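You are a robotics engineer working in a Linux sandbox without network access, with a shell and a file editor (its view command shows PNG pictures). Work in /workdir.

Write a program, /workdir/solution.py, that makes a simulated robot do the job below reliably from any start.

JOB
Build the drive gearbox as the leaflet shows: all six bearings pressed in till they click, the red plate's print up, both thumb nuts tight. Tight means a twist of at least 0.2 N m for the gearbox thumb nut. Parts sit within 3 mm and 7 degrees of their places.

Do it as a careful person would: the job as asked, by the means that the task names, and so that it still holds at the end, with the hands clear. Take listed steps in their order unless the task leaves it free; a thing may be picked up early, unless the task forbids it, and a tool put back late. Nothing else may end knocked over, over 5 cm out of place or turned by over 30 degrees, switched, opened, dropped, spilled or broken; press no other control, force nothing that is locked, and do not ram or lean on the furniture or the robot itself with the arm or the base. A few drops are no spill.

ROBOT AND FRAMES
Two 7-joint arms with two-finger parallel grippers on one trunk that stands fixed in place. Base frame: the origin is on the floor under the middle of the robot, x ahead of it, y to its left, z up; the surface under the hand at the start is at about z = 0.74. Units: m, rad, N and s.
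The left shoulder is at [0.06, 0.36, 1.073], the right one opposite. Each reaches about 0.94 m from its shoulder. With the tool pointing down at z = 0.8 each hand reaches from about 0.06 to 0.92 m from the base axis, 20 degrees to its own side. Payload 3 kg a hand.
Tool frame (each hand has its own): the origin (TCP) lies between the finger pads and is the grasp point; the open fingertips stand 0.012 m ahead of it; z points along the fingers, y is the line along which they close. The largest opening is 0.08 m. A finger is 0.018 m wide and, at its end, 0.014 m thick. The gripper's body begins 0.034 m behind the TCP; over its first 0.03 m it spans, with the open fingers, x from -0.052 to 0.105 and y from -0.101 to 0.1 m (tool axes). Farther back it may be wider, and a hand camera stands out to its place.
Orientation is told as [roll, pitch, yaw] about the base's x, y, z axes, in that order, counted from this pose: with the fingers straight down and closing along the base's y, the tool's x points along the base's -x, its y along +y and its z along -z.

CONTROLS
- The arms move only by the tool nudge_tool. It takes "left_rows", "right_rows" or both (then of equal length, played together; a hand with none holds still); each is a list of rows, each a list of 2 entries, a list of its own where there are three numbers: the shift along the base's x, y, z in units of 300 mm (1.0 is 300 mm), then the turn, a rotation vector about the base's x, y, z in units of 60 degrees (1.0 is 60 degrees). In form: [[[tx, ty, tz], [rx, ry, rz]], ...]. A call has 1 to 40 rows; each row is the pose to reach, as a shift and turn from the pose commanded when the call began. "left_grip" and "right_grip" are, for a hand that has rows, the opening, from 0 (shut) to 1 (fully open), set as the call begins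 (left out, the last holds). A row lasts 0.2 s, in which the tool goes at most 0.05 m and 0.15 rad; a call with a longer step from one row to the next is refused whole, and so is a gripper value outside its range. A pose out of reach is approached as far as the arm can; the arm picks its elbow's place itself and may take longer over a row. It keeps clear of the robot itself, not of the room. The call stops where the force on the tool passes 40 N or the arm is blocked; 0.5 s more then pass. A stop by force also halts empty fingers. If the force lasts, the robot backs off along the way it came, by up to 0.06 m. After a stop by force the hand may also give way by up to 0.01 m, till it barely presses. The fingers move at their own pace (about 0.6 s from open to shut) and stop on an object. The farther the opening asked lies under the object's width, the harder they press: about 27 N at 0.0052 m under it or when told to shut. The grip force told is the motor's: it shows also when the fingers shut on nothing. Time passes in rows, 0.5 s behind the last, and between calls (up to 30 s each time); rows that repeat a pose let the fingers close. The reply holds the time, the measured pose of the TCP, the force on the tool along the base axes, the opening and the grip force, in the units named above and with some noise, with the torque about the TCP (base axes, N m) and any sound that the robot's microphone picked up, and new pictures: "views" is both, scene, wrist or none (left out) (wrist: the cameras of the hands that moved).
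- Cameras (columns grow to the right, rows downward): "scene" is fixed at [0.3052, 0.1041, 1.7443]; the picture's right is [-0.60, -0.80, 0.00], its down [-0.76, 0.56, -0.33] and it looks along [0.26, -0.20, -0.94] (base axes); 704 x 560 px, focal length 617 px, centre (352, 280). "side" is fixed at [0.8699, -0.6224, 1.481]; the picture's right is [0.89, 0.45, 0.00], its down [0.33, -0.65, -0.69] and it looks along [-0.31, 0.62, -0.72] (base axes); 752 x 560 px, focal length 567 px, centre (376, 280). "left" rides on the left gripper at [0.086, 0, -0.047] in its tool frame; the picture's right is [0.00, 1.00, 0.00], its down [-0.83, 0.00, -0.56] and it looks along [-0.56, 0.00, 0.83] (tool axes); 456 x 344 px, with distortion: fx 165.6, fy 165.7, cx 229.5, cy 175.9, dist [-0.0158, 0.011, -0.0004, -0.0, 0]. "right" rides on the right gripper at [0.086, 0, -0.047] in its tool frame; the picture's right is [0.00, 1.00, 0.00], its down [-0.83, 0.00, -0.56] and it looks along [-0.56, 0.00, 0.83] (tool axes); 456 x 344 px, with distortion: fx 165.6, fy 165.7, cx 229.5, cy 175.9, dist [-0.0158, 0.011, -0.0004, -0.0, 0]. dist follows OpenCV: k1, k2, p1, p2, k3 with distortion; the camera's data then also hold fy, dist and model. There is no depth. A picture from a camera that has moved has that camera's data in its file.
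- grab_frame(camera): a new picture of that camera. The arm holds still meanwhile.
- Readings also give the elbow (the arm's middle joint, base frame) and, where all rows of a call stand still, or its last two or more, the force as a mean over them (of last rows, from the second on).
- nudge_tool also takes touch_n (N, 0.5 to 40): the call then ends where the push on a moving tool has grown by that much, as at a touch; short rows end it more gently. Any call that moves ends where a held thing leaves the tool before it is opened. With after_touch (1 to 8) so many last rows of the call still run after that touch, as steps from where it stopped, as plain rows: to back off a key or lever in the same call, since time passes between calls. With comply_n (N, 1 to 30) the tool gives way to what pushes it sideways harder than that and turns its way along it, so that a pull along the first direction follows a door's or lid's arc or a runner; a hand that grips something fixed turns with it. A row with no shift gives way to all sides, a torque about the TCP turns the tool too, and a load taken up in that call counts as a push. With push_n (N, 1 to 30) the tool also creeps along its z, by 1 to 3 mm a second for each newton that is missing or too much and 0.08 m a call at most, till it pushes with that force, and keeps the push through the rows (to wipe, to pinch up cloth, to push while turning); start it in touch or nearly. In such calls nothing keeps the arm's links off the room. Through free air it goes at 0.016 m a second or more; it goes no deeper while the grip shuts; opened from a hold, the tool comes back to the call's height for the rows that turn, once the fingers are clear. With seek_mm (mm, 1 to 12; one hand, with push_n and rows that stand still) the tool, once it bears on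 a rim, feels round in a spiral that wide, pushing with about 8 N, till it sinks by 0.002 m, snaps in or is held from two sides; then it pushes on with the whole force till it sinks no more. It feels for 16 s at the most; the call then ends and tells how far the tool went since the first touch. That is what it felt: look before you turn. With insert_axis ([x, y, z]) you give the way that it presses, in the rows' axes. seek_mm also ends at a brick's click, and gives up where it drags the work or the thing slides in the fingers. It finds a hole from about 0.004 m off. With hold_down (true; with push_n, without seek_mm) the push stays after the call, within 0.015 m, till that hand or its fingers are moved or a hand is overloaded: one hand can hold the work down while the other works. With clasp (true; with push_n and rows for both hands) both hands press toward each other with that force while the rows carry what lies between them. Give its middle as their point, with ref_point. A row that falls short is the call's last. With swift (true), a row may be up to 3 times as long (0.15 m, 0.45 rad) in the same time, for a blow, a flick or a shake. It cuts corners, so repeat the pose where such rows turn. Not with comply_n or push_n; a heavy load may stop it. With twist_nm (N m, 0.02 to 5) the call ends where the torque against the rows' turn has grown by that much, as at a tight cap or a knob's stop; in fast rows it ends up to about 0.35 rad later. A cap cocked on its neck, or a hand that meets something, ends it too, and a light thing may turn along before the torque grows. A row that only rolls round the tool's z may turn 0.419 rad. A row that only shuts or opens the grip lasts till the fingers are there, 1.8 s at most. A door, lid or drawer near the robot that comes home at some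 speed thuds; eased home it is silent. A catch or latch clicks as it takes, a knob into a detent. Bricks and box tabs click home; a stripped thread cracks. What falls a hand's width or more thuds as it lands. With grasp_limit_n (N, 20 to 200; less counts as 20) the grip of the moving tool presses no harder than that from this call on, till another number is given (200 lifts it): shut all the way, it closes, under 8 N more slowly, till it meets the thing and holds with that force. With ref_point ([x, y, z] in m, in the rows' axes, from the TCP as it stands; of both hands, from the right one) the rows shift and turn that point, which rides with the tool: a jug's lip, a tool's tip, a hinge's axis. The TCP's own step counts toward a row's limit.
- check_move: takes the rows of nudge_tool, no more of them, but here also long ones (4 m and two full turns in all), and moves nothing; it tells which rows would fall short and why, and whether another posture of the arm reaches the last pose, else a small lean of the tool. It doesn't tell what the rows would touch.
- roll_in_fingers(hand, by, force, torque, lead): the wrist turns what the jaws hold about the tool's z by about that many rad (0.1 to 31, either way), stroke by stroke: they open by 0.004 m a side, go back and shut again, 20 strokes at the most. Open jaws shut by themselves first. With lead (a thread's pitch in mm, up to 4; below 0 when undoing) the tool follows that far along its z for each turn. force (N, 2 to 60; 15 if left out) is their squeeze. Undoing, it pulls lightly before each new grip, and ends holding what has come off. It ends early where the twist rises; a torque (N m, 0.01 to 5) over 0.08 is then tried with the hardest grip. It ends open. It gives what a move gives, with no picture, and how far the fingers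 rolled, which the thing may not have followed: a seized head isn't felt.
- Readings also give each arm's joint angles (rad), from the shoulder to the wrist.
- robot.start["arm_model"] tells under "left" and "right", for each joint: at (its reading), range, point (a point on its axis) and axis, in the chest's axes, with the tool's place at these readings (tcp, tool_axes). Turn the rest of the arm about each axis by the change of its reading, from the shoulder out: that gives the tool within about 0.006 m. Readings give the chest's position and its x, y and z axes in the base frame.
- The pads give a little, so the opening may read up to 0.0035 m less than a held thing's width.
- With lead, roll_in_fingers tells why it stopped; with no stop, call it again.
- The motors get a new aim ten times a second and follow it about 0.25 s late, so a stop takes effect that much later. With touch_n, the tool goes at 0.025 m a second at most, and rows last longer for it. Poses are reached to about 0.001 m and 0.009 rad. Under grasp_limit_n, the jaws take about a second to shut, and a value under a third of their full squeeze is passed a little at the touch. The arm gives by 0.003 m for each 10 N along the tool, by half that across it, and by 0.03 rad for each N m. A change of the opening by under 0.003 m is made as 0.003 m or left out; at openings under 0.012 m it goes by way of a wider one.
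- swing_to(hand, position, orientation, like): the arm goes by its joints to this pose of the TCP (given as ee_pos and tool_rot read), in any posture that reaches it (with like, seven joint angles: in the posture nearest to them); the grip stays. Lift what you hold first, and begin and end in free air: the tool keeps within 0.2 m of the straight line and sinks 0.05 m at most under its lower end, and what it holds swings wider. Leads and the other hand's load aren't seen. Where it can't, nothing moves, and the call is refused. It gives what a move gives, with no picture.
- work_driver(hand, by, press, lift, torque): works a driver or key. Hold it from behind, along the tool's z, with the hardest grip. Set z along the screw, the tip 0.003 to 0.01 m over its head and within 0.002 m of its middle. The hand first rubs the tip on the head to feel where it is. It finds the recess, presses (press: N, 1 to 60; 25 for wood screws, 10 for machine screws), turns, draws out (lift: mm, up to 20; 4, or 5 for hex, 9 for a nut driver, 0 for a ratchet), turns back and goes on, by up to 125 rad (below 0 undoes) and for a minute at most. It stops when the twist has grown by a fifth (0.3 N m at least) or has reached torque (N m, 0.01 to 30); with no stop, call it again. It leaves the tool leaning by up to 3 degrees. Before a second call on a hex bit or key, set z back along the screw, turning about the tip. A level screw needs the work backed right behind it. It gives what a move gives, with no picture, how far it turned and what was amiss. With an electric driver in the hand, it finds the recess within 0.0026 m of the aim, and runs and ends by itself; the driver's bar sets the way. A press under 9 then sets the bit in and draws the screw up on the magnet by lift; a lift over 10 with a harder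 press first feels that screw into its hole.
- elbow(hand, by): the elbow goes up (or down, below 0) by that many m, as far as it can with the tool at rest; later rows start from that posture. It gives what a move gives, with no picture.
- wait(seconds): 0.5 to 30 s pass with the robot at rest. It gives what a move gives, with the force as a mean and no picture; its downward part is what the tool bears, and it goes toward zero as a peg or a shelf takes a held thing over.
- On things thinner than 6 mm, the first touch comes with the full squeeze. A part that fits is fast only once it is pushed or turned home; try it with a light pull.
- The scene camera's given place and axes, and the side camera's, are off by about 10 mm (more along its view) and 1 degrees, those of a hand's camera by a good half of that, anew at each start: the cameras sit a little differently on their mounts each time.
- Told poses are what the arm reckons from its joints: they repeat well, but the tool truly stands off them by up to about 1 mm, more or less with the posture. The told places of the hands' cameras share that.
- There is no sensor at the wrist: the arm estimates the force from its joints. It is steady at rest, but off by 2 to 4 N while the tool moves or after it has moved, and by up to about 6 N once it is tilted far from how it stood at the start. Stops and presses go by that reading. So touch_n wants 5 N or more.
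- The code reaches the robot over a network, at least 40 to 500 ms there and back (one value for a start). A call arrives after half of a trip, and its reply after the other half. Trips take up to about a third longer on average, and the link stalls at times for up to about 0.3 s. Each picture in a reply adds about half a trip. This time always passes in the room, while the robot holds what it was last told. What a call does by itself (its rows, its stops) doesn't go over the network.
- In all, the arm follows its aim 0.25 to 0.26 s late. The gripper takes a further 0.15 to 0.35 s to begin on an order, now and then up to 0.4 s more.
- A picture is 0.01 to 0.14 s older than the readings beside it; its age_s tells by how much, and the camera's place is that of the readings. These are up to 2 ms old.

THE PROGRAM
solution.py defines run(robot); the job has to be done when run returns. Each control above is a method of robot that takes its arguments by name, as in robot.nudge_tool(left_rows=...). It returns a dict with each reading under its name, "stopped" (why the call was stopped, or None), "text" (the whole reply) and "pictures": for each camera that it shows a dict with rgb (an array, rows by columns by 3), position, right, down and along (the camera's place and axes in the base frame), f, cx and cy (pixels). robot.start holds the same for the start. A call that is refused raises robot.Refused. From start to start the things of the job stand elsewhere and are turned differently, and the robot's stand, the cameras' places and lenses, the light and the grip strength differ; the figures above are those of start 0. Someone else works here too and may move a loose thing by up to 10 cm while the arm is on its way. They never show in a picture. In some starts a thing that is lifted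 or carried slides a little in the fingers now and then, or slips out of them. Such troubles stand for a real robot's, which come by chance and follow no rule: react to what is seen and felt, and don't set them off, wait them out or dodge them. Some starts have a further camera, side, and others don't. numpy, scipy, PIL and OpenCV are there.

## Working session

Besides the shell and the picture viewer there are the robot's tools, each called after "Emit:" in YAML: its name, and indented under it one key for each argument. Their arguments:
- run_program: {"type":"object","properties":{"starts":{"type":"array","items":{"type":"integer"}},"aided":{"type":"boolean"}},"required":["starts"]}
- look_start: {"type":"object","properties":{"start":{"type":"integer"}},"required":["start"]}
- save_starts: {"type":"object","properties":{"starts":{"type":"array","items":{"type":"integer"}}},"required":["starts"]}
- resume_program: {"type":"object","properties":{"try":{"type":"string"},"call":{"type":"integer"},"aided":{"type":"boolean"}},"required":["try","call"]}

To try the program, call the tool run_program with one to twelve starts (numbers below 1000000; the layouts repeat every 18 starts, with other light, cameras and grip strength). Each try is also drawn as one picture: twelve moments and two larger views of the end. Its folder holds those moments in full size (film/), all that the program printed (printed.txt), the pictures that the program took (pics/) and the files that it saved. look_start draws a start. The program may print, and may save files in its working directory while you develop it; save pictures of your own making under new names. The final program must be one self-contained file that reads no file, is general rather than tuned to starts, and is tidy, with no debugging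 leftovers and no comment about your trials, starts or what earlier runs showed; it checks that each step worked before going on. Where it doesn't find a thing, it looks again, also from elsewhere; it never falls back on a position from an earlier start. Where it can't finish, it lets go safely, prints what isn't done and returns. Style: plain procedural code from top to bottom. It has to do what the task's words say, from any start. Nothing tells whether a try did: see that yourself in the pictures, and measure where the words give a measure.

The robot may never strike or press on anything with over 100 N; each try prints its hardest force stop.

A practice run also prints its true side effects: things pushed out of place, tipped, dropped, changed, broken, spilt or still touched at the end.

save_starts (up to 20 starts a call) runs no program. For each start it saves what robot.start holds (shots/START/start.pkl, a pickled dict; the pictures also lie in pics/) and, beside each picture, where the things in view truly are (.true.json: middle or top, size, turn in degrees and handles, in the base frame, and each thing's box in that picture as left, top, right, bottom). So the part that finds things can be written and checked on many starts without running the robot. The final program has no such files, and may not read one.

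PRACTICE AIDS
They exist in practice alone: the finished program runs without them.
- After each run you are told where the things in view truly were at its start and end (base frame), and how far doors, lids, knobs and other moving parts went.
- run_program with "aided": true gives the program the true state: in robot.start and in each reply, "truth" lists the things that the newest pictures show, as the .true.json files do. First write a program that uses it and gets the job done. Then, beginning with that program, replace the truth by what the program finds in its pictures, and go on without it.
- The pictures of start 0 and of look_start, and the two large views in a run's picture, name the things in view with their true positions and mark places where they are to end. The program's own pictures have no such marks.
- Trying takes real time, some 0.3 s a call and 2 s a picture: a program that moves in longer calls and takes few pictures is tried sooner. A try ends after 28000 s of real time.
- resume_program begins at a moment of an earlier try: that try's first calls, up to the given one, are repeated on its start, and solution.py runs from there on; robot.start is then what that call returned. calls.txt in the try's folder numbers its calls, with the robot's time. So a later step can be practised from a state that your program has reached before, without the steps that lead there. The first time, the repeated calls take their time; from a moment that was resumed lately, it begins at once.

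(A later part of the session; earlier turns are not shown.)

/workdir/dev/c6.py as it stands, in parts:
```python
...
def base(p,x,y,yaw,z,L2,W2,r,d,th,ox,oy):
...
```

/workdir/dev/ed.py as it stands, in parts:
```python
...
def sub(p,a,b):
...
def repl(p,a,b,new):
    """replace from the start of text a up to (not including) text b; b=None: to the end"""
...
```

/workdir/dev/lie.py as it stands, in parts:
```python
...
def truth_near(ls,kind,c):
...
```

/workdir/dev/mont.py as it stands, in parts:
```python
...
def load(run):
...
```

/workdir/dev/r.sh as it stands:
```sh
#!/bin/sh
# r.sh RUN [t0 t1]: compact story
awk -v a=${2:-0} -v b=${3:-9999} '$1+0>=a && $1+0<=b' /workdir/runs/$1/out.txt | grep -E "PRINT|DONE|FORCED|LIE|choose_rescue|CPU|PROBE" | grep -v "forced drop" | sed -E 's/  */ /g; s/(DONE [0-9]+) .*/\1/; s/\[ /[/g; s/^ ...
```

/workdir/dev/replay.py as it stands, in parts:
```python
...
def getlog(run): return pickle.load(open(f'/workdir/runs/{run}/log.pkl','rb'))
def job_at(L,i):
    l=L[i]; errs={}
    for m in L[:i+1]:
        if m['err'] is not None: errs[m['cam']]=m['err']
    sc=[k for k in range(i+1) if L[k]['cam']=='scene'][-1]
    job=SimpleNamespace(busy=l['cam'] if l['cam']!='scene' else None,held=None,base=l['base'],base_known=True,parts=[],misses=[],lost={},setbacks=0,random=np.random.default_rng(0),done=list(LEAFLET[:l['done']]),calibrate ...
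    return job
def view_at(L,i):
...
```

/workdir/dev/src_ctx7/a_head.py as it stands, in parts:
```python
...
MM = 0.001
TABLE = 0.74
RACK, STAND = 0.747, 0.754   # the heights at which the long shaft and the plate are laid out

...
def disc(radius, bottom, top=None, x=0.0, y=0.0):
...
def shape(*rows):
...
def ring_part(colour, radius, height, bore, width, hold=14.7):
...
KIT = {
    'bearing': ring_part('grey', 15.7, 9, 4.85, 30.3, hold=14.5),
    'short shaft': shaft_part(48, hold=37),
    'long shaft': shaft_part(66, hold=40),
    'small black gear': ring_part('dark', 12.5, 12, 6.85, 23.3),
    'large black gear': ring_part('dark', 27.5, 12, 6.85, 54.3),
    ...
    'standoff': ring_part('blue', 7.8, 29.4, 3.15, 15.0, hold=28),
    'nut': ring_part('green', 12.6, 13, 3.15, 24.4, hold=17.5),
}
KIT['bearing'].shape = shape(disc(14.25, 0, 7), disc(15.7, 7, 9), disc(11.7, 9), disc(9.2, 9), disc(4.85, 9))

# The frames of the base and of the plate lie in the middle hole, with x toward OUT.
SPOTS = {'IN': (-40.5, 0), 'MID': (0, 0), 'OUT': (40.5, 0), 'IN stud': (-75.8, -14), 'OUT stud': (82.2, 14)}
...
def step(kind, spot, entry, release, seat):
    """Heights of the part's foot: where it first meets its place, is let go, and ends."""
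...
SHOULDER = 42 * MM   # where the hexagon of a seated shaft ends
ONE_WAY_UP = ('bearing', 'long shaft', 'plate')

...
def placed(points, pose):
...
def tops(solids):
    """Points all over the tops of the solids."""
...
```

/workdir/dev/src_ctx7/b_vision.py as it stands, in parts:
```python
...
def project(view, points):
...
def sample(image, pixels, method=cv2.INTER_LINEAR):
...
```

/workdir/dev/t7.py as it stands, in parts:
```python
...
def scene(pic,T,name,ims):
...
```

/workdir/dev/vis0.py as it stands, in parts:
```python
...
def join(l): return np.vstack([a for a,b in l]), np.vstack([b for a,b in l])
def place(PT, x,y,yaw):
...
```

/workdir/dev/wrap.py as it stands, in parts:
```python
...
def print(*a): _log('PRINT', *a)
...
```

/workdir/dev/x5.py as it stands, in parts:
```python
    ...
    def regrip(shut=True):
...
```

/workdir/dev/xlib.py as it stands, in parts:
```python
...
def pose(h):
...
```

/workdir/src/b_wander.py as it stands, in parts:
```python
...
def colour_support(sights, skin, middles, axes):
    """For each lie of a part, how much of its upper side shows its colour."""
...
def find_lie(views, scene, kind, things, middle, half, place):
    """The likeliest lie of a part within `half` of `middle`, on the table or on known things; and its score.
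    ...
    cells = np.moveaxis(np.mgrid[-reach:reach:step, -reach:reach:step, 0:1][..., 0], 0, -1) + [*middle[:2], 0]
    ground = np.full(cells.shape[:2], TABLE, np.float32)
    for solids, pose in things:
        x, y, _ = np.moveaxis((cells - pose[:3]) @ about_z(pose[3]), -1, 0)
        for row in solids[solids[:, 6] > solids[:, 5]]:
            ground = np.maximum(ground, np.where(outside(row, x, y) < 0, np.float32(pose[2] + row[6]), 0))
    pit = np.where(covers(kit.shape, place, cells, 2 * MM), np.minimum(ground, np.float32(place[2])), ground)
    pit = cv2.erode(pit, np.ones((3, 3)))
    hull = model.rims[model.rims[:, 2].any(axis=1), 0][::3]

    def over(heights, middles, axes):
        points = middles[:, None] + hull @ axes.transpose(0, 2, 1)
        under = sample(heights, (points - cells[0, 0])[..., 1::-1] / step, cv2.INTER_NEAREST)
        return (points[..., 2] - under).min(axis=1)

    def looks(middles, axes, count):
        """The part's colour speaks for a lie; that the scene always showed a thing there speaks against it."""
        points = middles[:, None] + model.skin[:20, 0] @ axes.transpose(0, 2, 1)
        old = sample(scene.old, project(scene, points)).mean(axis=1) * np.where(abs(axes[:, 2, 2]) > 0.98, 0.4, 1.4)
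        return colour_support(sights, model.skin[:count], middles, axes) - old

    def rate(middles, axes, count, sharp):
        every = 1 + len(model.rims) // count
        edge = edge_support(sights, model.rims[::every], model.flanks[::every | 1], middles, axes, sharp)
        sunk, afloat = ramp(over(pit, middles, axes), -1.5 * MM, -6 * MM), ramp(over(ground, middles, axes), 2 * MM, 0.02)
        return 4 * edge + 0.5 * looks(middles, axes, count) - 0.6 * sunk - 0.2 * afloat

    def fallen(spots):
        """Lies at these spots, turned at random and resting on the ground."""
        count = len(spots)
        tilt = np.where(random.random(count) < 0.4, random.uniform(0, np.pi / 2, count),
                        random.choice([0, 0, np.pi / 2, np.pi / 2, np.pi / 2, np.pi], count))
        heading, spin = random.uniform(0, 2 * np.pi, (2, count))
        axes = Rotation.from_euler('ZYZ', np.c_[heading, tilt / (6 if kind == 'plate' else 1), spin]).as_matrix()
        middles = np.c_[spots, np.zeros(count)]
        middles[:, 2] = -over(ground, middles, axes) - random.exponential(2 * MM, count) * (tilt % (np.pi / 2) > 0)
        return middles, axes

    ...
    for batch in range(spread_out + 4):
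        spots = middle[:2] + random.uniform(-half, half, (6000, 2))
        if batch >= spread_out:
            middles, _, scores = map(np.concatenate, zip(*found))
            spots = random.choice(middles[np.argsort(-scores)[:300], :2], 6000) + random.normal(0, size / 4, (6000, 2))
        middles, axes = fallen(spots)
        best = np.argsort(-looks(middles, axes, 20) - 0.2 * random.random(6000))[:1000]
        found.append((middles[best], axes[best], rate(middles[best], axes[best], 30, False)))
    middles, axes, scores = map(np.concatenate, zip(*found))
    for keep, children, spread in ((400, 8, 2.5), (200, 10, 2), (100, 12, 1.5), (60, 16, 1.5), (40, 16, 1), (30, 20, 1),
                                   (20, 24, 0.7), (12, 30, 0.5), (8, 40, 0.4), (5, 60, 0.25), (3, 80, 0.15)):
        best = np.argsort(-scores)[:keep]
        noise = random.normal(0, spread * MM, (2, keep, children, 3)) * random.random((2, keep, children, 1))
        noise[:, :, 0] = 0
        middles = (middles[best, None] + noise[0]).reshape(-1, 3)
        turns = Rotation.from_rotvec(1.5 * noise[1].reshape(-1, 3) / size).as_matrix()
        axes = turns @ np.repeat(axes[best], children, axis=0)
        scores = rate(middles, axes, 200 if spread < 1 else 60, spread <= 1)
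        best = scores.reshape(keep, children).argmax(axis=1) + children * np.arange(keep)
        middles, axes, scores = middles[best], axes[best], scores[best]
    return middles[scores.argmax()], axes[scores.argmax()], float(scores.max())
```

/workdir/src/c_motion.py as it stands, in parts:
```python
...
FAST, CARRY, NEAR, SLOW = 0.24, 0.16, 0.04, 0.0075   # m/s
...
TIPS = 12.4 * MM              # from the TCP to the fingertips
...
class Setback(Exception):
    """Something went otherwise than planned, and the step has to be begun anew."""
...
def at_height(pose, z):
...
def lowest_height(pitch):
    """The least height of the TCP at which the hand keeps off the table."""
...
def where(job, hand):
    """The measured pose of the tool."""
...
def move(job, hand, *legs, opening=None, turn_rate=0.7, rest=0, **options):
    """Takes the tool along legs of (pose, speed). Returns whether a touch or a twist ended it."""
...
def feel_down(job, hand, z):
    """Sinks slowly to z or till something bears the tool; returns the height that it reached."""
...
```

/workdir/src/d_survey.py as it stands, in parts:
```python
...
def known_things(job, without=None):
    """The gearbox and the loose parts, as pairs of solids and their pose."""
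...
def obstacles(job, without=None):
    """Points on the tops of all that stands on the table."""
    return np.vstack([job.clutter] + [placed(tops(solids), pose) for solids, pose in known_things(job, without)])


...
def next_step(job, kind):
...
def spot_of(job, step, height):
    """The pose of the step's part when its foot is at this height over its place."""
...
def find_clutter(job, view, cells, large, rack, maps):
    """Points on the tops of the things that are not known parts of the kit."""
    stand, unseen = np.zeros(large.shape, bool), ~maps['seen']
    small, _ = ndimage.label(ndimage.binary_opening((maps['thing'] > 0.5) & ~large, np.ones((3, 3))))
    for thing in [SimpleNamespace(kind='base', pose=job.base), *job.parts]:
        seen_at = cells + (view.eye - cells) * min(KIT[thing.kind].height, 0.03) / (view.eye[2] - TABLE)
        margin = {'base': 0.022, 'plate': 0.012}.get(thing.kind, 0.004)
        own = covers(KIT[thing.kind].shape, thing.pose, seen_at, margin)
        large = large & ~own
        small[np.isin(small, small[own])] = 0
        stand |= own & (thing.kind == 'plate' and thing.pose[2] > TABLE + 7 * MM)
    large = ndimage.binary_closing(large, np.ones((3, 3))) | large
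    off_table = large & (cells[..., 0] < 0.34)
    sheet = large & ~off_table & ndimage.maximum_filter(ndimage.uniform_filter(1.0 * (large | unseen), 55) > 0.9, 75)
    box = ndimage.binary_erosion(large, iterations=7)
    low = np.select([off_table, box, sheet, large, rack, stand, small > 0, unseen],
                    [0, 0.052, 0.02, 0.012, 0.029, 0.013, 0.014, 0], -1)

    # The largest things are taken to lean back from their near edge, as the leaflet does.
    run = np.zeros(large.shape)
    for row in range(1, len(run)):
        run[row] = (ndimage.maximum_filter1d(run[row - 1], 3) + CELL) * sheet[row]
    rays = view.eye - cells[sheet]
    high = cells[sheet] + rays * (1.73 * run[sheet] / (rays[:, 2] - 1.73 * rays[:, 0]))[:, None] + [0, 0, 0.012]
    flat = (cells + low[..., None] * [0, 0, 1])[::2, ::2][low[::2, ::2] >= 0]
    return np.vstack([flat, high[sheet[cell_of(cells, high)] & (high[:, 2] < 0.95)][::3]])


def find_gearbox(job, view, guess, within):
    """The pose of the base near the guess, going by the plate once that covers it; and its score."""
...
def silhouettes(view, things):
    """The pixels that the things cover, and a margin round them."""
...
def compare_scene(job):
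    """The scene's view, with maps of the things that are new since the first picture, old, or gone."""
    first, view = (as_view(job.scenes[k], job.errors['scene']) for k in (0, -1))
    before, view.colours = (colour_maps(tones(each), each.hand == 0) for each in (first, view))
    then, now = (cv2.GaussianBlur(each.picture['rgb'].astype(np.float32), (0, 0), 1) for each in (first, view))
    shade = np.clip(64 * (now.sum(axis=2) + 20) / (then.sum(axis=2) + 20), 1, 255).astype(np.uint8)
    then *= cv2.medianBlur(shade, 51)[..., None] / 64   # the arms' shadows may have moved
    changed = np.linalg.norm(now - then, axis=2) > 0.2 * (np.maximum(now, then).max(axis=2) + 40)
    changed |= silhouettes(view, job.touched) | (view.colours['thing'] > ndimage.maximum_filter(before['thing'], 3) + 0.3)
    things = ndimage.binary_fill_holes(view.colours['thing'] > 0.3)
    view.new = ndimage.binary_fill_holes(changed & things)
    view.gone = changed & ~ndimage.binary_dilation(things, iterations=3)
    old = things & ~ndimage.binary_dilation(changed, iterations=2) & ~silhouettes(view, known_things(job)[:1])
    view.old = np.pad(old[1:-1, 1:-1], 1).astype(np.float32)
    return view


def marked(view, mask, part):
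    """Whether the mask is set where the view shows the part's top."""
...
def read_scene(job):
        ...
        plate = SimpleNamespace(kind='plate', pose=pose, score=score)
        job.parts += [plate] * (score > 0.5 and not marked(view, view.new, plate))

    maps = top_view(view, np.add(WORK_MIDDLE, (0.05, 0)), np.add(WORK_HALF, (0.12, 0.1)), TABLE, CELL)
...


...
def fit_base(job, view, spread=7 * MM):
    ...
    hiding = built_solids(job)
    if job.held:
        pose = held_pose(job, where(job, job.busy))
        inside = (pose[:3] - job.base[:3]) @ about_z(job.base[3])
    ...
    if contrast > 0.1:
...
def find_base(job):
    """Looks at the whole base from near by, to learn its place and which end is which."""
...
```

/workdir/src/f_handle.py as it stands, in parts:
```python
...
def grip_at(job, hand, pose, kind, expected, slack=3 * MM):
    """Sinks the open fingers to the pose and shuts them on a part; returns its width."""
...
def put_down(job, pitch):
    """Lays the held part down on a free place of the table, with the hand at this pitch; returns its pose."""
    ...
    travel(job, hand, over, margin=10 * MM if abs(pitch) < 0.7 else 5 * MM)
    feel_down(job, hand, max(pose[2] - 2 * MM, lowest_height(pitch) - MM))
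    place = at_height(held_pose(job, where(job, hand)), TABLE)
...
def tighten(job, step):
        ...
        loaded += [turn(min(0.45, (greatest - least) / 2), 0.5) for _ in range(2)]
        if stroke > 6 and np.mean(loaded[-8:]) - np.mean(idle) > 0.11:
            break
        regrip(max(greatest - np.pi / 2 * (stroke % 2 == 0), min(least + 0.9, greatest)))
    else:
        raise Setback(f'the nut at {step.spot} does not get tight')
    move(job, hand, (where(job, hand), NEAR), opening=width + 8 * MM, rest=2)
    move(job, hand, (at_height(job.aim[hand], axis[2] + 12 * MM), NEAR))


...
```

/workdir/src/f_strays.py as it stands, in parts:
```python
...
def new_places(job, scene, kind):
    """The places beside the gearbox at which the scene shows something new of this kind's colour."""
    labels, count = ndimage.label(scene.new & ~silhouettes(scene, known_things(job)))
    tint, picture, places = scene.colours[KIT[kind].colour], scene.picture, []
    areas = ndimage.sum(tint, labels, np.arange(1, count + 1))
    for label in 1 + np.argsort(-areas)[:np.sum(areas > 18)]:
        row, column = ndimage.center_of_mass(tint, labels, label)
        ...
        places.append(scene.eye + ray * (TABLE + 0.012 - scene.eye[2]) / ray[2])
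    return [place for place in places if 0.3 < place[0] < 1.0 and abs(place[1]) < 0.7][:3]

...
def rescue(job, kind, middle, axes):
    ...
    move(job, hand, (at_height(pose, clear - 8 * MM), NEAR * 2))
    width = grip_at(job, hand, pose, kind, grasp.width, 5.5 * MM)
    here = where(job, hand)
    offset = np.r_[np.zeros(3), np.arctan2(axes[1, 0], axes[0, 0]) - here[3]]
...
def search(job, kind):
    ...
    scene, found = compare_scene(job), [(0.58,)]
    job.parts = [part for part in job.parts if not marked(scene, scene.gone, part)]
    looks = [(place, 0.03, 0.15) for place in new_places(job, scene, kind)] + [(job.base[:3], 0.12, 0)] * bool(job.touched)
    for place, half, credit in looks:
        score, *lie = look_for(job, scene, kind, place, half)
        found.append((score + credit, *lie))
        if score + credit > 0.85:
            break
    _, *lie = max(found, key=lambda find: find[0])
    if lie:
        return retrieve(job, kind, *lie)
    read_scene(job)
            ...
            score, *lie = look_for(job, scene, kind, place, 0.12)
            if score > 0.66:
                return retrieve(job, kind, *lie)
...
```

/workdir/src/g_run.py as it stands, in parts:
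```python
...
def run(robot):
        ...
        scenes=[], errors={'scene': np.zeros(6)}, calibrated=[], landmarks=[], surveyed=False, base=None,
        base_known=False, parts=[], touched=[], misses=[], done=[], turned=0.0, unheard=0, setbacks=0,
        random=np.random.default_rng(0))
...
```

```bash
cd /workdir
W=170 dev/r.sh 025_start202 | grep -n -A40 "FORCED plate" | head -50; grep -h "LIE bearing" runs/02[45]*/out.txt | grep -E "tilt 1[0-9][0-9]" | cut -c1-130 | head; cat dev/t24.py; python - <<'E'
import json,glob
f=sorted(glob.glob('/workdir/shots/0/pics/*scene*.true.json')+glob.glob('/workdir/shots/0/*scene*.true.json'))
print(f)
d=json.load(open(f[0])); 
for t in (d if isinstance(d,list) else d.get('things',d)): print(str(t)[:200])
E
```

```text
39:1399.2 FORCED plate 1
40-1428.1 LIE plate [536.2 53.7 794.3] tilt 29 score 0.54 [([0.553, 0.034, 0.782], 24, -45.0)]
41-1450.4 LIE plate [549.8 38.1 788.2] tilt 27 score 0.59 [([0.553, 0.034, 0.782], 24, -45.0)]
42-1473.2 LIE plate [580.3 6.8 766. ] tilt 15 score 0.29 []
43-1473.2 = rescue -> left[536.9 51.1 799.8 -2356.7 0. 0. ] final -0.22 c2.6
44-1488.7 PRINT Step 15: stopped in row 2 (left hand): the force on the tool passed its limit at 45 N 
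45-1516.9 LIE plate [542.2 41.2 775.3] tilt 16 score 0.49 [([0.555, 0.031, 0.781], 23, -46.0)]
46-1539.3 LIE plate [563.6 41.3 848.6] tilt 31 score 0.28 []
47-1539.3 = rescue -> left[556.7 28.1 780.6 834.3 0. 0. ] final 0.12 c6.6
48-1552.0 PRINT Step 15: stopped in row 12 (left hand): the force on the tool passed its limit at 48 N 
49-1580.3 LIE plate [550.8 42.4 781.3] tilt 30 score 0.43 [([0.559, 0.028, 0.78], 23, -46.0)]
50-1603.1 LIE plate [587.9 67.9 761.9] tilt 31 score 0.28 []
51-1637.3 LIE plate [540.2 -453.9 777.8] tilt 35 score 0.27 []
52-1660.9 LIE plate [565.2 41. 769.4] tilt 18 score 0.54 [([0.559, 0.028, 0.78], 23, -46.0)]
53-1684.6 LIE plate [551.7 34.6 773. ] tilt 16 score 0.64 [([0.559, 0.028, 0.78], 23, -46.0)]
54-1707.1 LIE plate [561.1 58.4 770.1] tilt 15 score 0.45 []
55-1731.1 LIE plate [311.5 287.8 782.8] tilt 35 score 0.38 []
56-1760.9 LIE plate [331.9 520.8 795.1] tilt 31 score 0.22 []
57-1790.6 LIE plate [621.5 -445.3 742.2] tilt 0 score 0.16 []
58-1814.4 LIE plate [556.1 35.4 774.9] tilt 19 score 0.72 [([0.559, 0.028, 0.78], 23, -46.0)]
59-1838.6 LIE plate [557.8 29.7 774.9] tilt 18 score 0.77 [([0.559, 0.028, 0.78], 23, -46.0)]
60-1838.6 = rescue -> right[544.6 43.6 791.8 761.6 -261.8 0. ] final -0.22 c3.1
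61-1853.9 PRINT Step 15: stopped in row 2 (right hand): the force on the tool passed its limit at 42 N 
62-1886.1 LIE plate [566.7 31.2 767.4] tilt 16 score 0.49 [([0.563, 0.026, 0.779], 23, -47.0)]
63-1907.8 LIE plate [579.3 97.3 833.9] tilt 30 score 0.26 []
64-1907.8 = rescue -> left[554.5 46.5 779.5 673.4 261.8 0. ] final 0.15 c2.2
65-1919.8 PRINT Step 15: stopped in row 8 (left hand): the force on the tool passed its limit at 49 N 
66-1948.4 LIE plate [558.3 39.7 779.2] tilt 18 score 0.50 [([0.568, 0.023, 0.778], 22, -48.0)]
67-1969.8 LIE plate [595.4 -4.8 759.7] tilt 13 score 0.30 []
68-1969.8 = rescue -> left[570.8 24.8 783.9 -2441.4 0. 0. ] final -0.10 c2.8
69-1986.9 PRINT Step 15: stopped in row 2 (left hand): the force on the tool passed its limit at 45 N 
70-2016.0 LIE plate [566.9 23.2 770.7] tilt 17 score 0.66 [([0.571, 0.02, 0.777], 21, -48.0)]
71-2037.7 LIE plate [570.6 20.5 773. ] tilt 18 score 0.72 [([0.571, 0.02, 0.777], 21, -48.0)]
72-2037.7 = rescue -> left[557.4 34.6 789.7 754.4 -261.8 0. ] final -0.25 c2.4
73-2096.0 LIE plate [720.3 3.4 753.6] tilt 7 score 1.27 [([0.72, -0.001, 0.754], 7, -92.0)]
74-2117.3 LIE plate [720.2 3.7 753.6] tilt 7 score 1.25 [([0.72, -0.001, 0.754], 7, -92.0)]
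75-2117.3 = rescue -> left[721. 23.8 758.9 -35.6 261.8 0. ] final 0.30 c1.1
76-2172.2 LIE plate [721.6 80.5 755.4] tilt 7 score 0.95 [([0.721, 0.076, 0.757], 0, -89.0)]
77-2172.2 = rescue -> left[720.9 100.7 759.3 -3110.9 0. 0. ] final -0.12 c1.0
78-2226.8 LIE plate [728.8 82.8 755.2] tilt 5 score 1.02 [([0.73, 0.078, 0.757], 0, -69.0)]
79-2226.8 = rescue -> left[721.6 101.7 758.1 361.8 0. 0. ] final 0.08 c0.3
exec(open('/workdir/dev/lie.py').read())
def test(run,t,kind,at,half=0.12):
    L=getlog(run); i=min((k for k,l in enumerate(L) if 'lie' in l),key=lambda k:abs(L[k]['t']-t)); l=L[i]
    job=job_at(L,i); job.parts=[SimpleNamespace(kind=k,pose=p,score=1) for k,p in l['parts']]; job.errors['scene']=[m['err'] for m in L if m['cam']=='scene'][-1]
    sc=compare_scene(job); step=next_step(job,kind); t0=time.time()
    c,R,s=find_lie([view_at(L,k) for k in range(i-3,i+1)],sc,kind,known_things(job),l['tool'][:3],half,spot_of(job,step,step.seat))
    print(run,t,'was',l['lie'][1][0]*1e3,'%.2f'%l['lie'][1][2],'now',c*1e3,'tilt %.0f score %.2f'%(np.degrees(np.arccos(R[2,2])),s),'true',at,'%.1fs'%(time.time()-t0))
test('024_start207',393,'short shaft',(445,-186)); test('024_start207',322,'bearing',(522,-244)); test('024_start210',409,'long shaft','?'); test('024_start200',545,'short shaft',(385,63))
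print([(t['name'],t['centre']) for l in getlog('024_start210')[-30:] for t in l['truth'] or [] if 'long' in t['name']][-1:])
['/workdir/shots/0/pics/000_scene.true.json']
{'name': 'gearbox base', 'centre': [0.534, -0.107, 0.771], 'size': [0.194, 0.072, 0.063], 'yaw': 175.0, 'tilt': 0, 'foot_top_z': [0.74, 0.803], 'box': [324, 255, 419, 370]}
{'name': 'front plate', 'centre': [0.76, -0.086, 0.757], 'size': [0.188, 0.058, 0.006], 'yaw': -90.0, 'tilt': 0, 'foot_top_z': [0.754, 0.76], 'box': [231, 177, 337, 257]}
{'name': 'short gear shaft', 'centre': [0.616, -0.03, 0.764], 'size': [0.015, 0.013, 0.048], 'yaw': 147.0, 'tilt': 0, 'foot_top_z': [0.74, 0.788], 'box': [300, 288, 309, 303]}
{'name': 'short gear shaft', 'centre': [0.555, 0.093, 0.764], 'size': [0.015, 0.013, 0.048], 'yaw': -4.0, 'tilt': 0, 'foot_top_z': [0.74, 0.788], 'box': [258, 362, 267, 374]}
{'name': 'long gear shaft', 'centre': [0.671, 0.146, 0.78], 'size': [0.015, 0.013, 0.066], 'yaw': -103.0, 'tilt': 0, 'foot_top_z': [0.747, 0.813], 'box': [185, 318, 200, 334]}
{'name': 'small black gear', 'centre': [0.627, -0.364, 0.746], 'size': [0.025, 0.025, 0.012], 'yaw': -166.0, 'tilt': 0, 'foot_top_z': [0.74, 0.752], 'box': [447, 183, 464, 200]}
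{'name': 'large black gear', 'centre': [0.491, -0.346, 0.746], 'size': [0.055, 0.055, 0.012], 'yaw': -131.0, 'tilt': 0, 'foot_top_z': [0.74, 0.752], 'box': [480, 237, 515, 271]}
{'name': 'small bronze gear', 'centre': [0.611, 0.062, 0.746], 'size': [0.03, 0.03, 0.012], 'yaw': 18.0, 'tilt': 0, 'foot_top_z': [0.74, 0.752], 'box': [250, 322, 271, 343]}
{'name': 'large bronze gear', 'centre': [0.456, -0.231, 0.746], 'size': [0.05, 0.05, 0.012], 'yaw': 8.0, 'tilt': 0, 'foot_top_z': [0.74, 0.752], 'box': [442, 291, 474, 323]}
{'name': 'white spacer', 'centre': [0.715, -0.355, 0.747], 'size': [0.021, 0.021, 0.014], 'yaw': 74.0, 'tilt': 0, 'foot_top_z': [0.74, 0.753], 'box': [415, 152, 428, 166]}
{'name': 'white spacer', 'centre': [0.567, -0.322, 0.747], 'size': [0.021, 0.021, 0.014], 'yaw': -93.0, 'tilt': 0, 'foot_top_z': [0.74, 0.753], 'box': [452, 221, 465, 235]}
{'name': 'blue standoff', 'centre': [0.574, 0.003, 0.755], 'size': [0.016, 0.016, 0.029], 'yaw': -43.0, 'tilt': 0, 'foot_top_z': [0.74, 0.769], 'box': [297, 321, 308, 335]}
{'name': 'blue standoff', 'centre': [0.572, -0.237, 0.755], 'size': [0.016, 0.016, 0.029], 'yaw': -131.0, 'tilt': 0, 'foot_top_z': [0.74, 0.769], 'box': [413, 243, 424, 258]}
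{'name': 'gearbox bearing', 'centre': [0.764, 0.218, 0.745], 'size': [0.032, 0.032, 0.009], 'yaw': 150.0, 'tilt': 0, 'foot_top_z': [0.74, 0.749], 'box': [123, 304, 141, 319]}
{'name': 'gearbox bearing', 'centre': [0.692, 0.031, 0.745], 'size': [0.032, 0.032, 0.009], 'yaw': -173.0, 'tilt': 0, 'foot_top_z': [0.74, 0.749], 'box': [240, 275, 259, 293]}
{'name': 'gearbox bearing', 'centre': [0.651, -0.288, 0.745], 'size': [0.032, 0.032, 0.009], 'yaw': 123.0, 'tilt': 0, 'foot_top_z': [0.74, 0.749], 'box': [405, 195, 423, 212]}
```

```bash
cd /workdir; cat dev/lie.py dev/t26.py; python dev/t26.py 025_start202 1450 2096 2172; python - <<'E'
import json
d=json.load(open('/workdir/shots/0/pics/000_side.true.json')) if __import__('os').path.exists('/workdir/shots/0/pics/000_side.true.json') else []
print([t['name'] for t in (d if isinstance(d,list) else d.get('things',d))])
E
```

```text
exec(open('/workdir/dev/replay.py').read())
import re,time
def things_at(l):
    job=SimpleNamespace(done=list(LEAFLET[:l['done']]))
    return [(built_solids(job),np.array([*l['base'][:2],TABLE,l['base'][3]]))]+[(KIT[k].shape,p) for k,p in l['parts']]
def overlay(v,kind,c,R,half=40,sc=2.5):
    m_=part_model(KIT[kind]); rims,flanks=m_.rims,m_.flanks; t=(v.eye-c)@R
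    f=np.maximum(rims[:,2]@t,rims[:,3]@t)>0; ac=np.cross([0,0,1],t); ac/=np.linalg.norm(ac)
    px=project(v,c+np.vstack([rims[f,0],ac*flanks[:,:1]+flanks[:,1:]*[0,0,1]])@R.T); m=np.round(project(v,c)).astype(int).clip(-200,600)
    if kind=='plate': half,sc=half*3,sc/3
    im=cv2.copyMakeBorder(v.picture['rgb'],500,500,500,500,0)[m[1]+500-half:m[1]+500+half,m[0]+500-half:m[0]+500+half]
    im=cv2.resize(im,(int(2*half*sc),)*2,interpolation=cv2.INTER_CUBIC)[...,::-1].copy()
    for p in (px-m+half+.5)*sc-.5: cv2.circle(im,(int(round(p[0])),int(round(p[1]))),0,(0,255,255),-1)
    return im
def truth_near(ls,kind,c):
    ts=[t for l in ls for t in l['truth'] or [] if t['name'].split()[-1]==kind.split()[-1]]
    if not ts: return None
    t=min(ts,key=lambda t:np.linalg.norm(t['centre']-c)); return t
exec(open('/workdir/dev/lie.py').read())
L=getlog(sys.argv[1]); rows=[]
for t in map(float,sys.argv[2:]):
    i=min((k for k,l in enumerate(L) if 'lie' in l),key=lambda k:abs(L[k]['t']-t)); kind,(c,R,s)=L[i]['lie']
    rows.append(np.hstack([overlay(view_at(L,k),kind,c,R,70,2.0) for k in range(i-3,i+1)])); print(t,c*1e3,R[:,2]*100,s,truth_near(L[i-3:i+1],kind,c))
cv2.imwrite('/workdir/v/a.png',np.vstack(rows))
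1450.0 [549.8  38.1 788.2] [ 15.2 -43.4  88.8] 0.590401176084955 {'name': 'front plate', 'centre': [0.553, 0.034, 0.782], 'size': [0.188, 0.058, 0.006], 'yaw': -45.0, 'tilt': 24, 'foot_top_z': [0.74, 0.824]}
2096.0 [720.3   3.4 753.6] [ -2.5 -11.9  99.3] 1.2676824456833842 {'name': 'front plate', 'centre': [0.72, -0.001, 0.754], 'size': [0.188, 0.058, 0.006], 'yaw': -92.0, 'tilt': 7, 'foot_top_z': [0.74, 0.768]}
2172.0 [721.6  80.5 755.4] [-11.9  -4.7  99.2] 0.9451556594016652 {'name': 'front plate', 'centre': [0.721, 0.076, 0.757], 'size': [0.188, 0.058, 0.006], 'yaw': -89.0, 'tilt': 0, 'foot_top_z': [0.754, 0.76]}
['gearbox base', 'front plate', 'short gear shaft', 'short gear shaft', 'long gear shaft', 'small black gear', 'large black gear', 'small bronze gear', 'large bronze gear', 'white spacer', 'white spacer', 'blue standoff', 'blue standoff', 'gearbox bearing', 'gearbox bearing', 'gearbox bearing']
```

View /workdir/v/a.png

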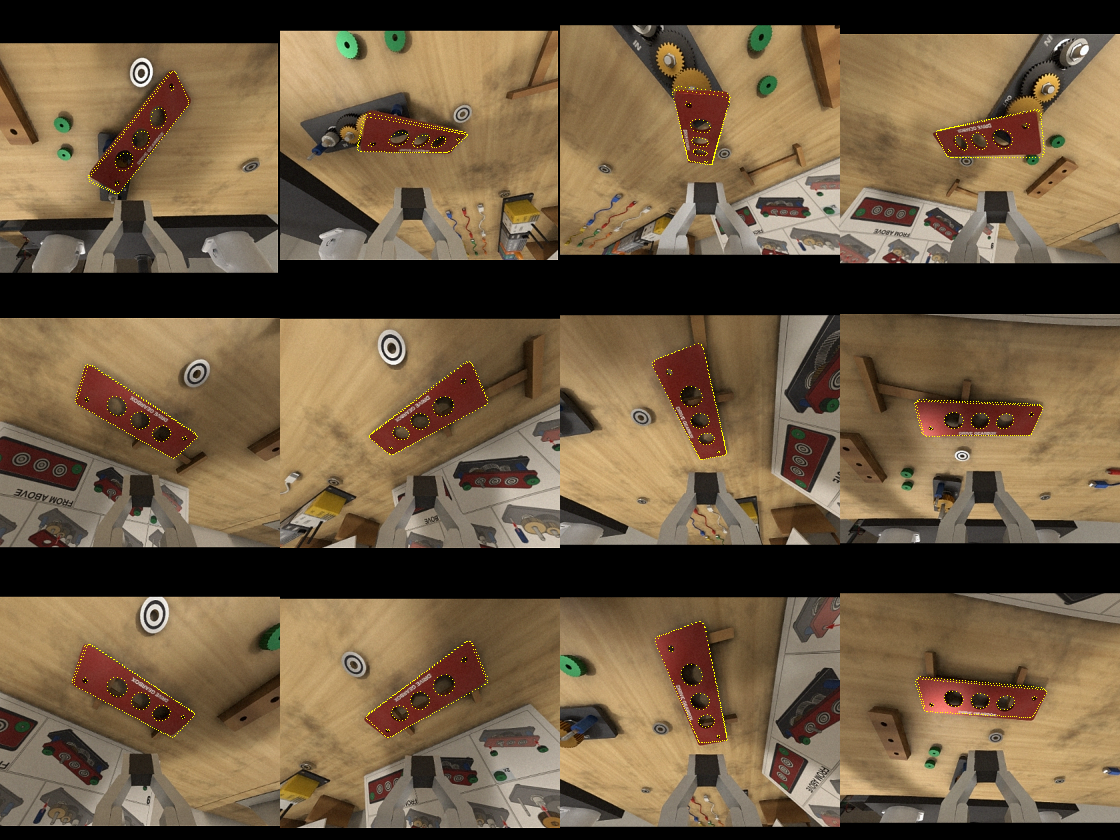

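```bash
cd /workdir; cp -r src dev/src_ctx8; cat dev/ed.py; cat > dev/t29.py <<'E'
exec(open('/workdir/dev/lie.py').read())
L=getlog('025_start202'); errs=[]
for i,l in enumerate(L):
    if 'lie' not in l or l['lie'][0]!='plate': continue
    t=truth_near(L[i-3:i+1],'plate',l['tool'][:3])
    if t is None or np.hypot(*(np.array(t['centre'])-l['tool'][:3])[:2])>0.05: continue
    job=job_at(L,i); job.parts=[SimpleNamespace(kind=k,pose=p,score=1) for k,p in l['parts']]; job.errors['scene']=[m['err'] for m in L if m['cam']=='scene'][-1]
    job.touched=[(KIT['plate'].shape,np.array([0.721,0.076,STAND,-1.55]))]
    sc=compare_scene(job); step=next_step(job,'plate'); t0=time.time()
    c,R,s=find_lie([view_at(L,k) for k in range(i-3,i+1)],sc,'plate',known_things(job),l['tool'][:3],0.03,spot_of(job,step,step.seat))
    e=(c+R[:,0]*0.0032-t['centre'])*1e3; errs.append(np.linalg.norm(e))
    print('%.0f off %.0f z %.0f err %s tilt %.1f/%d yaw %.0f/%d score %.2f %.1fs'%(l['t'],np.hypot(*(np.array(t['centre'])-l['tool'][:3])[:2])*1e3,l['tool'][2]*1e3,e,np.degrees(np.arccos(R[2,2])),t['tilt'],np.degrees(np.arctan2(R[1,0],R[0,0])),t['yaw'],s,time.time()-t0))
print(np.median(errs),np.max(errs))
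E
python dev/t29.py
```

```text
B,C,D,E_,F,G,A=['/workdir/src/'+n for n in ('b_vision.py','c_motion.py','d_survey.py','e_plan.py','f_handle.py','g_run.py','a_head.py')]
def _p(p): return p if p[0]=='/' else '/workdir/'+p
def sub(p,a,b):
    p=_p(p); s=open(p).read()
    if s.count(a)!=1: print('!! SUB FAILED',p,s.count(a),a[:80]); return
    open(p,'w').write(s.replace(a,b))
def repl(p,a,b,new):
    """replace from the start of text a up to (not including) text b; b=None: to the end"""
    p=_p(p); s=open(p).read()
    if s.count(a)!=1 or (b and b not in s[s.index(a)+1:]): print('!! REPL FAILED',p,s.count(a),a[:80]); return
    i=s.index(a); j=s.index(b,i+1) if b else len(s); open(p,'w').write(s[:i]+new+s[j:])
1428 off 41 z 865 err [-14.2  19.3   4.3] tilt 29.5/24 yaw -45/-45 score 0.55 3.1s
1450 off 25 z 900 err [-7.9 11.8  1.9] tilt 27.5/24 yaw -46/-45 score 0.47 3.0s
1517 off 38 z 865 err [-4.8  5.  -3.7] tilt 17.4/23 yaw 137/-46 score 0.61 3.0s
1580 off 37 z 865 err [ 6.4  1.2 10.8] tilt 29.6/23 yaw -48/-46 score 0.44 2.8s
1685 off 15 z 874 err [-6.6  6.7 -3.7] tilt 16.4/23 yaw 134/-46 score 0.67 2.4s
1839 off 8 z 879 err [ -3.    3.9 -10.5] tilt 15.6/23 yaw 134/-46 score 0.64 2.5s
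1886 off 33 z 865 err [-10.5  14.1  10.2] tilt 29.1/23 yaw -47/-47 score 0.48 2.3s
1948 off 30 z 865 err [ 1.5  7.2 -9.9] tilt 14.6/22 yaw -52/-48 score 0.50 2.2s
2016 off 27 z 865 err [ 0.2  3.8 -1.3] tilt 20.0/21 yaw -49/-48 score 0.71 2.2s
2038 off 5 z 876 err [-3.1  1.5 -9.5] tilt 14.6/21 yaw 134/-48 score 0.60 2.1s
2096 off 4 z 865 err [ 0.2  1.2 -0.6] tilt 7.0/7 yaw -92/-92 score 1.24 2.1s
2117 off 5 z 858 err [ 0.4  1.3 -0.6] tilt 7.0/7 yaw -92/-92 score 1.21 3.4s
2172 off 4 z 866 err [ 1.1  1.3 -3.7] tilt 9.4/0 yaw -88/-89 score 0.91 4.4s
2227 off 3 z 865 err [ 0.   0.9 -0.7] tilt 4.3/0 yaw -69/-69 score 1.00 4.7s
2285 off 4 z 865 err [-0.1  1.4 -3.2] tilt 3.7/0 yaw -66/-67 score 0.88 5.7s
10.08992968636365 24.32377997012988
```

```bash
cd /workdir; python - <<'E'
exec(open('dev/ed.py').read())
W='src/b_wander.py'
repl(W,"    middles, axes, scores = map(np.concatenate, zip(*found))\n    for keep",None,'''    middles, axes, scores = map(np.concatenate, zip(*found))
    rounds = [(400, 8, 2.5), (200, 10, 2), (100, 12, 1.5), (60, 16, 1.5), (40, 16, 1), (30, 20, 1), (20, 24, 0.7),
              (12, 30, 0.5), (8, 40, 0.4), (5, 60, 0.25), (3, 80, 0.15)]
    if kind == 'plate':
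        rounds = [(200, 10, 12), (100, 16, 9), (60, 20, 7), (40, 30, 5), (30, 40, 4)] + sorted(2 * rounds[3:])[::-1]
    for keep, children, spread in rounds:
        best = np.repeat(np.argsort(-scores)[:keep], children)
        shift, turn = random.normal(0, spread * MM, (2, len(best), 3)) * random.random((2, len(best), 1))
        shift[::children] = turn[::children] = 0
        turns = Rotation.from_rotvec(turn / levers).as_matrix()
        pivots = random.choice(hull, len(best))[..., None] * (kind == 'plate')
        middles = middles[best] + shift * (0.4 if kind == 'plate' else 1) + (axes[best] @ (pivots - turns @ pivots))[..., 0]
        axes = axes[best] @ turns
        scores = rate(middles, axes, 200 if spread < 1 else 60, spread <= 1)
        best = scores.reshape(keep, children).argmax(axis=1) + children * np.arange(keep)
        middles, axes, scores = middles[best], axes[best], scores[best]
    return middles[scores.argmax()], axes[scores.argmax()], float(scores.max())
''')
sub(W,"    hull = model.rims[model.rims[:, 2].any(axis=1), 0][::3]\n","    hull = model.rims[model.rims[:, 2].any(axis=1), 0][::3]\n    levers = np.array([0.03, size, size]) if kind == 'plate' else size / 1.5\n")
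sub(W,"- 0.6 * sunk - 0.2 * afloat","- 0.6 * sunk - 0.2 * afloat * (kind != 'plate')")
sub(W,"tilt / (6 if kind == 'plate' else 1)","tilt % np.pi / 3 if kind == 'plate' else tilt")
E
python dev/t29.py
```

```text
Traceback (most recent call last):
  File "/workdir/dev/t29.py", line 10, in <module>
    c,R,s=find_lie([view_at(L,k) for k in range(i-3,i+1)],sc,'plate',known_things(job),l['tool'][:3],0.03,spot_of(job,step,step.seat))
          ~~~~~~~~^^^^^^^^^^^^^^^^^^^^^^^^^^^^^^^^^^^^^^^^^^^^^^^^^^^^^^^^^^^^^^^^^^^^^^^^^^^^^^^^^^^^^^^^^^^^^^^^^^^^^^^^^^^^^^^^^^^^
  File "<string>", line 578, in find_lie
ValueError: cannot reshape array of size 480 into shape (60,16)
```

```bash
cd /workdir; python - <<'E'
exec(open('dev/ed.py').read())
W='src/b_wander.py'
sub(W,"        rounds = [(200, 10, 12), (100, 16, 9), (60, 20, 7), (40, 30, 5), (30, 40, 4)] + sorted(2 * rounds[3:])[::-1]\n","        rounds = [(200, 10, 12), (100, 16, 9), (60, 20, 7), (60, 20, 5), (60, 20, 4)] + sorted(2 * rounds[3:])[::-1]\n")
E
python dev/t29.py
```

```text
1428 off 41 z 865 err [-26.   20.8   1.2] tilt 15.9/24 yaw -41/-45 score 0.45 3.3s
1450 off 25 z 900 err [1.  1.2 1. ] tilt 23.9/24 yaw -45/-45 score 1.01 3.3s
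1517 off 38 z 865 err [1.1 2.4 1.8] tilt 23.9/23 yaw -45/-46 score 0.98 3.3s
1580 off 37 z 865 err [1.4 1.5 1.3] tilt 23.3/23 yaw -46/-46 score 1.05 3.7s
1685 off 15 z 874 err [-1.7  1.7 -0. ] tilt 22.5/23 yaw 134/-46 score 0.97 3.3s
1839 off 8 z 879 err [-1.4  1.5 -0.5] tilt 22.2/23 yaw -46/-46 score 1.10 3.4s
1886 off 33 z 865 err [0.9 1.5 1.3] tilt 23.0/23 yaw -47/-47 score 1.06 3.3s
1948 off 30 z 865 err [-2.6  5.3  1.9] tilt 20.5/22 yaw 132/-48 score 0.80 3.4s
2016 off 27 z 865 err [0.7 1.6 1.2] tilt 21.7/21 yaw -48/-48 score 1.06 2.8s
2038 off 5 z 876 err [0.1 1.7 1.2] tilt 21.3/21 yaw -48/-48 score 1.03 2.5s
2096 off 4 z 865 err [ 0.2  1.6 -0.7] tilt 6.9/7 yaw -92/-92 score 1.25 3.1s
2117 off 5 z 858 err [ 0.3  1.2 -0.9] tilt 6.9/7 yaw -92/-92 score 1.27 3.5s
2172 off 4 z 866 err [ 0.2  1.6 -0.6] tilt 0.6/0 yaw -89/-89 score 1.24 3.8s
2227 off 3 z 865 err [-0.3  1.2 -0.3] tilt 0.9/0 yaw -69/-69 score 1.23 3.6s
2285 off 4 z 865 err [-0.4  1.4 -0.4] tilt 0.8/0 yaw -66/-67 score 1.22 3.5s
2.071724266693631 33.3523654469894
```

```bash
cd /workdir; python - <<'E'
exec(open('dev/ed.py').read())
W='src/b_wander.py'; S='src/f_strays.py'
# nut
sub(A,"'nut': ring_part('green', 12.6, 13, 3.15, 24.4, hold=17.5),","'nut': ring_part('green', 12.6, 13.2, 3.15, 24.4, hold=17.5),")
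sub(A,"disc(9.2, 9), disc(4.85, 9))\n","disc(9.2, 9), disc(4.85, 9))\nKIT['nut'].shape = shape(disc(8, 0, 4.5), disc(12.6, 4.5, 13.2), disc(2.9, 13.2))\n")
sub(A,"ONE_WAY_UP = ('bearing', 'long shaft', 'plate')","ONE_WAY_UP = ('bearing', 'long shaft', 'plate', 'nut')")
sub(F,"""        if stroke > 6 and np.mean(loaded[-8:]) - np.mean(idle) > 0.11:
            break
        regrip(max(greatest - np.pi / 2 * (stroke % 2 == 0), min(least + 0.9, greatest)))
    else:
        raise Setback(f'the nut at {step.spot} does not get tight')
    move(job, hand, (where(job, hand), NEAR), opening=width + 8 * MM, rest=2)
    move(job, hand, (at_height(job.aim[hand], axis[2] + 12 * MM), NEAR))
""","""        tight = stroke > 6 and np.mean(loaded[-8:]) - np.mean(idle) > 0.11
        if tight:
            break
        regrip(max(greatest - np.pi / 2 * (stroke % 2 == 0), min(least + 0.9, greatest)))
    move(job, hand, (where(job, hand), NEAR), opening=width + 8 * MM, rest=2)
    move(job, hand, (at_height(job.aim[hand], axis[2] + 12 * MM), NEAR))
    if not tight:
        raise Setback(f'the nut at {step.spot} does not get tight')
""")
# stand
sub(D,"np.vstack([job.clutter] + [placed","np.vstack([job.clutter, job.stand] + [placed")
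sub(D,"    stand, unseen = np.zeros(large.shape, bool), ~maps['seen']\n","    unseen = ~maps['seen']\n")
sub(D,"        stand |= own & (thing.kind == 'plate' and thing.pose[2] > TABLE + 7 * MM)\n","")
sub(D,"""    low = np.select([off_table, box, sheet, large, rack, stand, small > 0, unseen],
                    [0, 0.052, 0.02, 0.012, 0.029, 0.013, 0.014, 0], -1)""","""    low = np.select([off_table, box, sheet, large, rack, small > 0, unseen], [0, 0.052, 0.02, 0.012, 0.029, 0.014, 0], -1)""")
sub(D,"""        job.parts += [plate] * (score > 0.5 and not marked(view, view.new, plate))
""","""        if score > 0.5 and not marked(view, view.new, plate):
            job.parts.append(plate)
            job.stand = placed(tops(shape([3.2, 0, 92, 36, 6, 0, 13])), at_height(pose, TABLE))
""")
sub(G,"base_known=False, parts=[],","base_known=False, parts=[], stand=np.zeros((0, 3)),")
# recover
sub(G,"""    if job.held:
        put_down(""","""    if job.held:   # it may have slid down to the very fingertips
        body = job.held.body
        job.held.body = np.vstack([body, body - [0, 0, np.clip(body[:, 2].max() + TIPS, 0, 0.03)]])
        put_down(""")
sub(F,"feel_down(job, hand, max(pose[2] - 2 * MM, lowest_height(pitch) - MM))","feel_down(job, hand, lowest_height(pitch) - MM)")
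sub(S,"""    width = grip_at(job, hand, pose, kind, grasp.width, 5.5 * MM)
""","""    if all(feel_down(job, hand, pose[2] + 3 * MM) > pose[2] + 5 * MM for _ in range(2)):
        raise Setback(f'the fingers do not get round the {kind}')
    width = grip_at(job, hand, pose, kind, grasp.width, 5.5 * MM)
""")
# search
sub(W,"return colour_support(sights, model.skin[:count], middles, axes) - old","return colour_support(sights, model.skin[:count], middles, axes) - old - (middles[:, 0] < NEAR_EDGE)")
sub(A,"TABLE = 0.74\n","TABLE, NEAR_EDGE = 0.74, 0.31\n")
sub(S,"""    labels, count = ndimage.label(scene.new & ~silhouettes(scene, known_things(job)))
    tint, picture, places = scene.colours[KIT[kind].colour], scene.picture, []
""","""    new = scene.new & ~silhouettes(scene, known_things(job))
    labels, count = ndimage.label(ndimage.binary_dilation(new, iterations=3))
    tint, picture, places = scene.colours[KIT[kind].colour] * new, scene.picture, []
""")
sub(S,"np.sum(areas > 18)","np.sum(areas > 10)")
sub(S,"if 0.3 < place[0] < 1.0","if NEAR_EDGE < place[0] < 1.0")
sub(S,"""    job.parts = [part for part in job.parts if not marked(scene, scene.gone, part)]
    looks = [(place, 0.03, 0.15) for place in new_places(job, scene, kind)] + [(job.base[:3], 0.12, 0)] * bool(job.touched)
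""","""    job.parts = [part for part in job.parts if not marked(scene, scene.gone, part)]
    lid = placed(tops(KIT['base'].shape[:1]), at_height(job.base, TABLE))
    if sample(scene.things.astype(np.uint8), project(scene, [lid]), cv2.INTER_NEAREST).mean() < 0.85:
        job.base, _ = find_gearbox(job, scene, job.base, 0.12)
        find_base(job)
    looks = [(place, 0.05 if kind == 'plate' else 0.035, 0.15) for place in new_places(job, scene, kind)]
    if job.touched:
        solids, taken_at = job.touched[-1]
        looks += [(job.base[:3], 0.12, 0)] + [(taken_at[:3], 0.045, 0)] * (solids is KIT[kind].shape)
""")
sub(S,"if score + credit > 0.85:","if score + credit > 0.82:")
sub(S,"if score > 0.66:","if score > 0.7:")
sub(D,"""    things = ndimage.binary_fill_holes(view.colours['thing'] > 0.3)
""","""    view.things = things = ndimage.binary_fill_holes(view.colours['thing'] > 0.3)
""")
E
sed -i 's/touched=\[\],scenes/touched=[],stand=np.zeros((0,3)),scenes/' dev/replay.py
cat > dev/t30.py <<'E'
exec(open('/workdir/dev/lie.py').read())
for run in sorted(glob.glob('/workdir/runs/02[45]_*')):
    run=run.split('/')[-1]; L=getlog(run); out=[]
    for i,l in enumerate(L):
        if l['cam']!='scene' or i==0 or l['base'] is None or not l['err'].any(): continue
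        job=job_at(L,i); job.parts=[SimpleNamespace(kind=k,pose=p,score=1) for k,p in l['parts']]
        sc=compare_scene(job); lid = placed(tops(KIT['base'].shape[:1]), at_height(job.base, TABLE))
        out.append('%.2f'%sample(sc.things.astype(np.uint8), project(sc, [lid]), cv2.INTER_NEAREST).mean())
    print(run,' '.join(out))
E
python dev/t30.py
```

```text
024_start200 0.98
024_start203 
024_start207 
024_start210 
025_start200 0.98 0.98 0.98 0.99 0.99 0.96 0.97 0.97 0.94 0.97
025_start202 0.96 0.98 0.97 0.97 0.97 0.95 0.95 0.96 0.97 0.96 0.94 0.95 0.95 0.93 0.93 0.93 0.96 0.96 0.97 0.96
025_start203 0.96 0.98 0.97 0.97 0.98 0.97 0.97 0.97 0.97 0.97 0.97 0.97 0.96 0.97 0.97
025_start207 0.92 1.00 1.00 1.00 0.96 1.00 0.99 0.92 0.93 0.92 0.92 0.94 0.95
025_start209 0.95 0.95 0.97 0.97 0.98 0.95 0.97 0.95 0.94 0.94 0.95 0.97 0.98
025_start210 1.00 1.00 0.99 0.99 0.99 1.00 1.00 0.91 0.91 0.88
025_start211 0.99 0.98 0.91 0.97 0.98 0.96 0.97 0.96 0.89 0.95 0.94 0.94 0.93 0.94 0.98
025_start3 0.95 0.96 0.35 0.35 0.34 0.34 0.34 0.34 0.34 0.34 0.34 0.34 0.34 0.34 0.34 0.34 0.34 0.34 0.35 0.35 0.34 0.35 0.35 0.35 0.34 0.35
```

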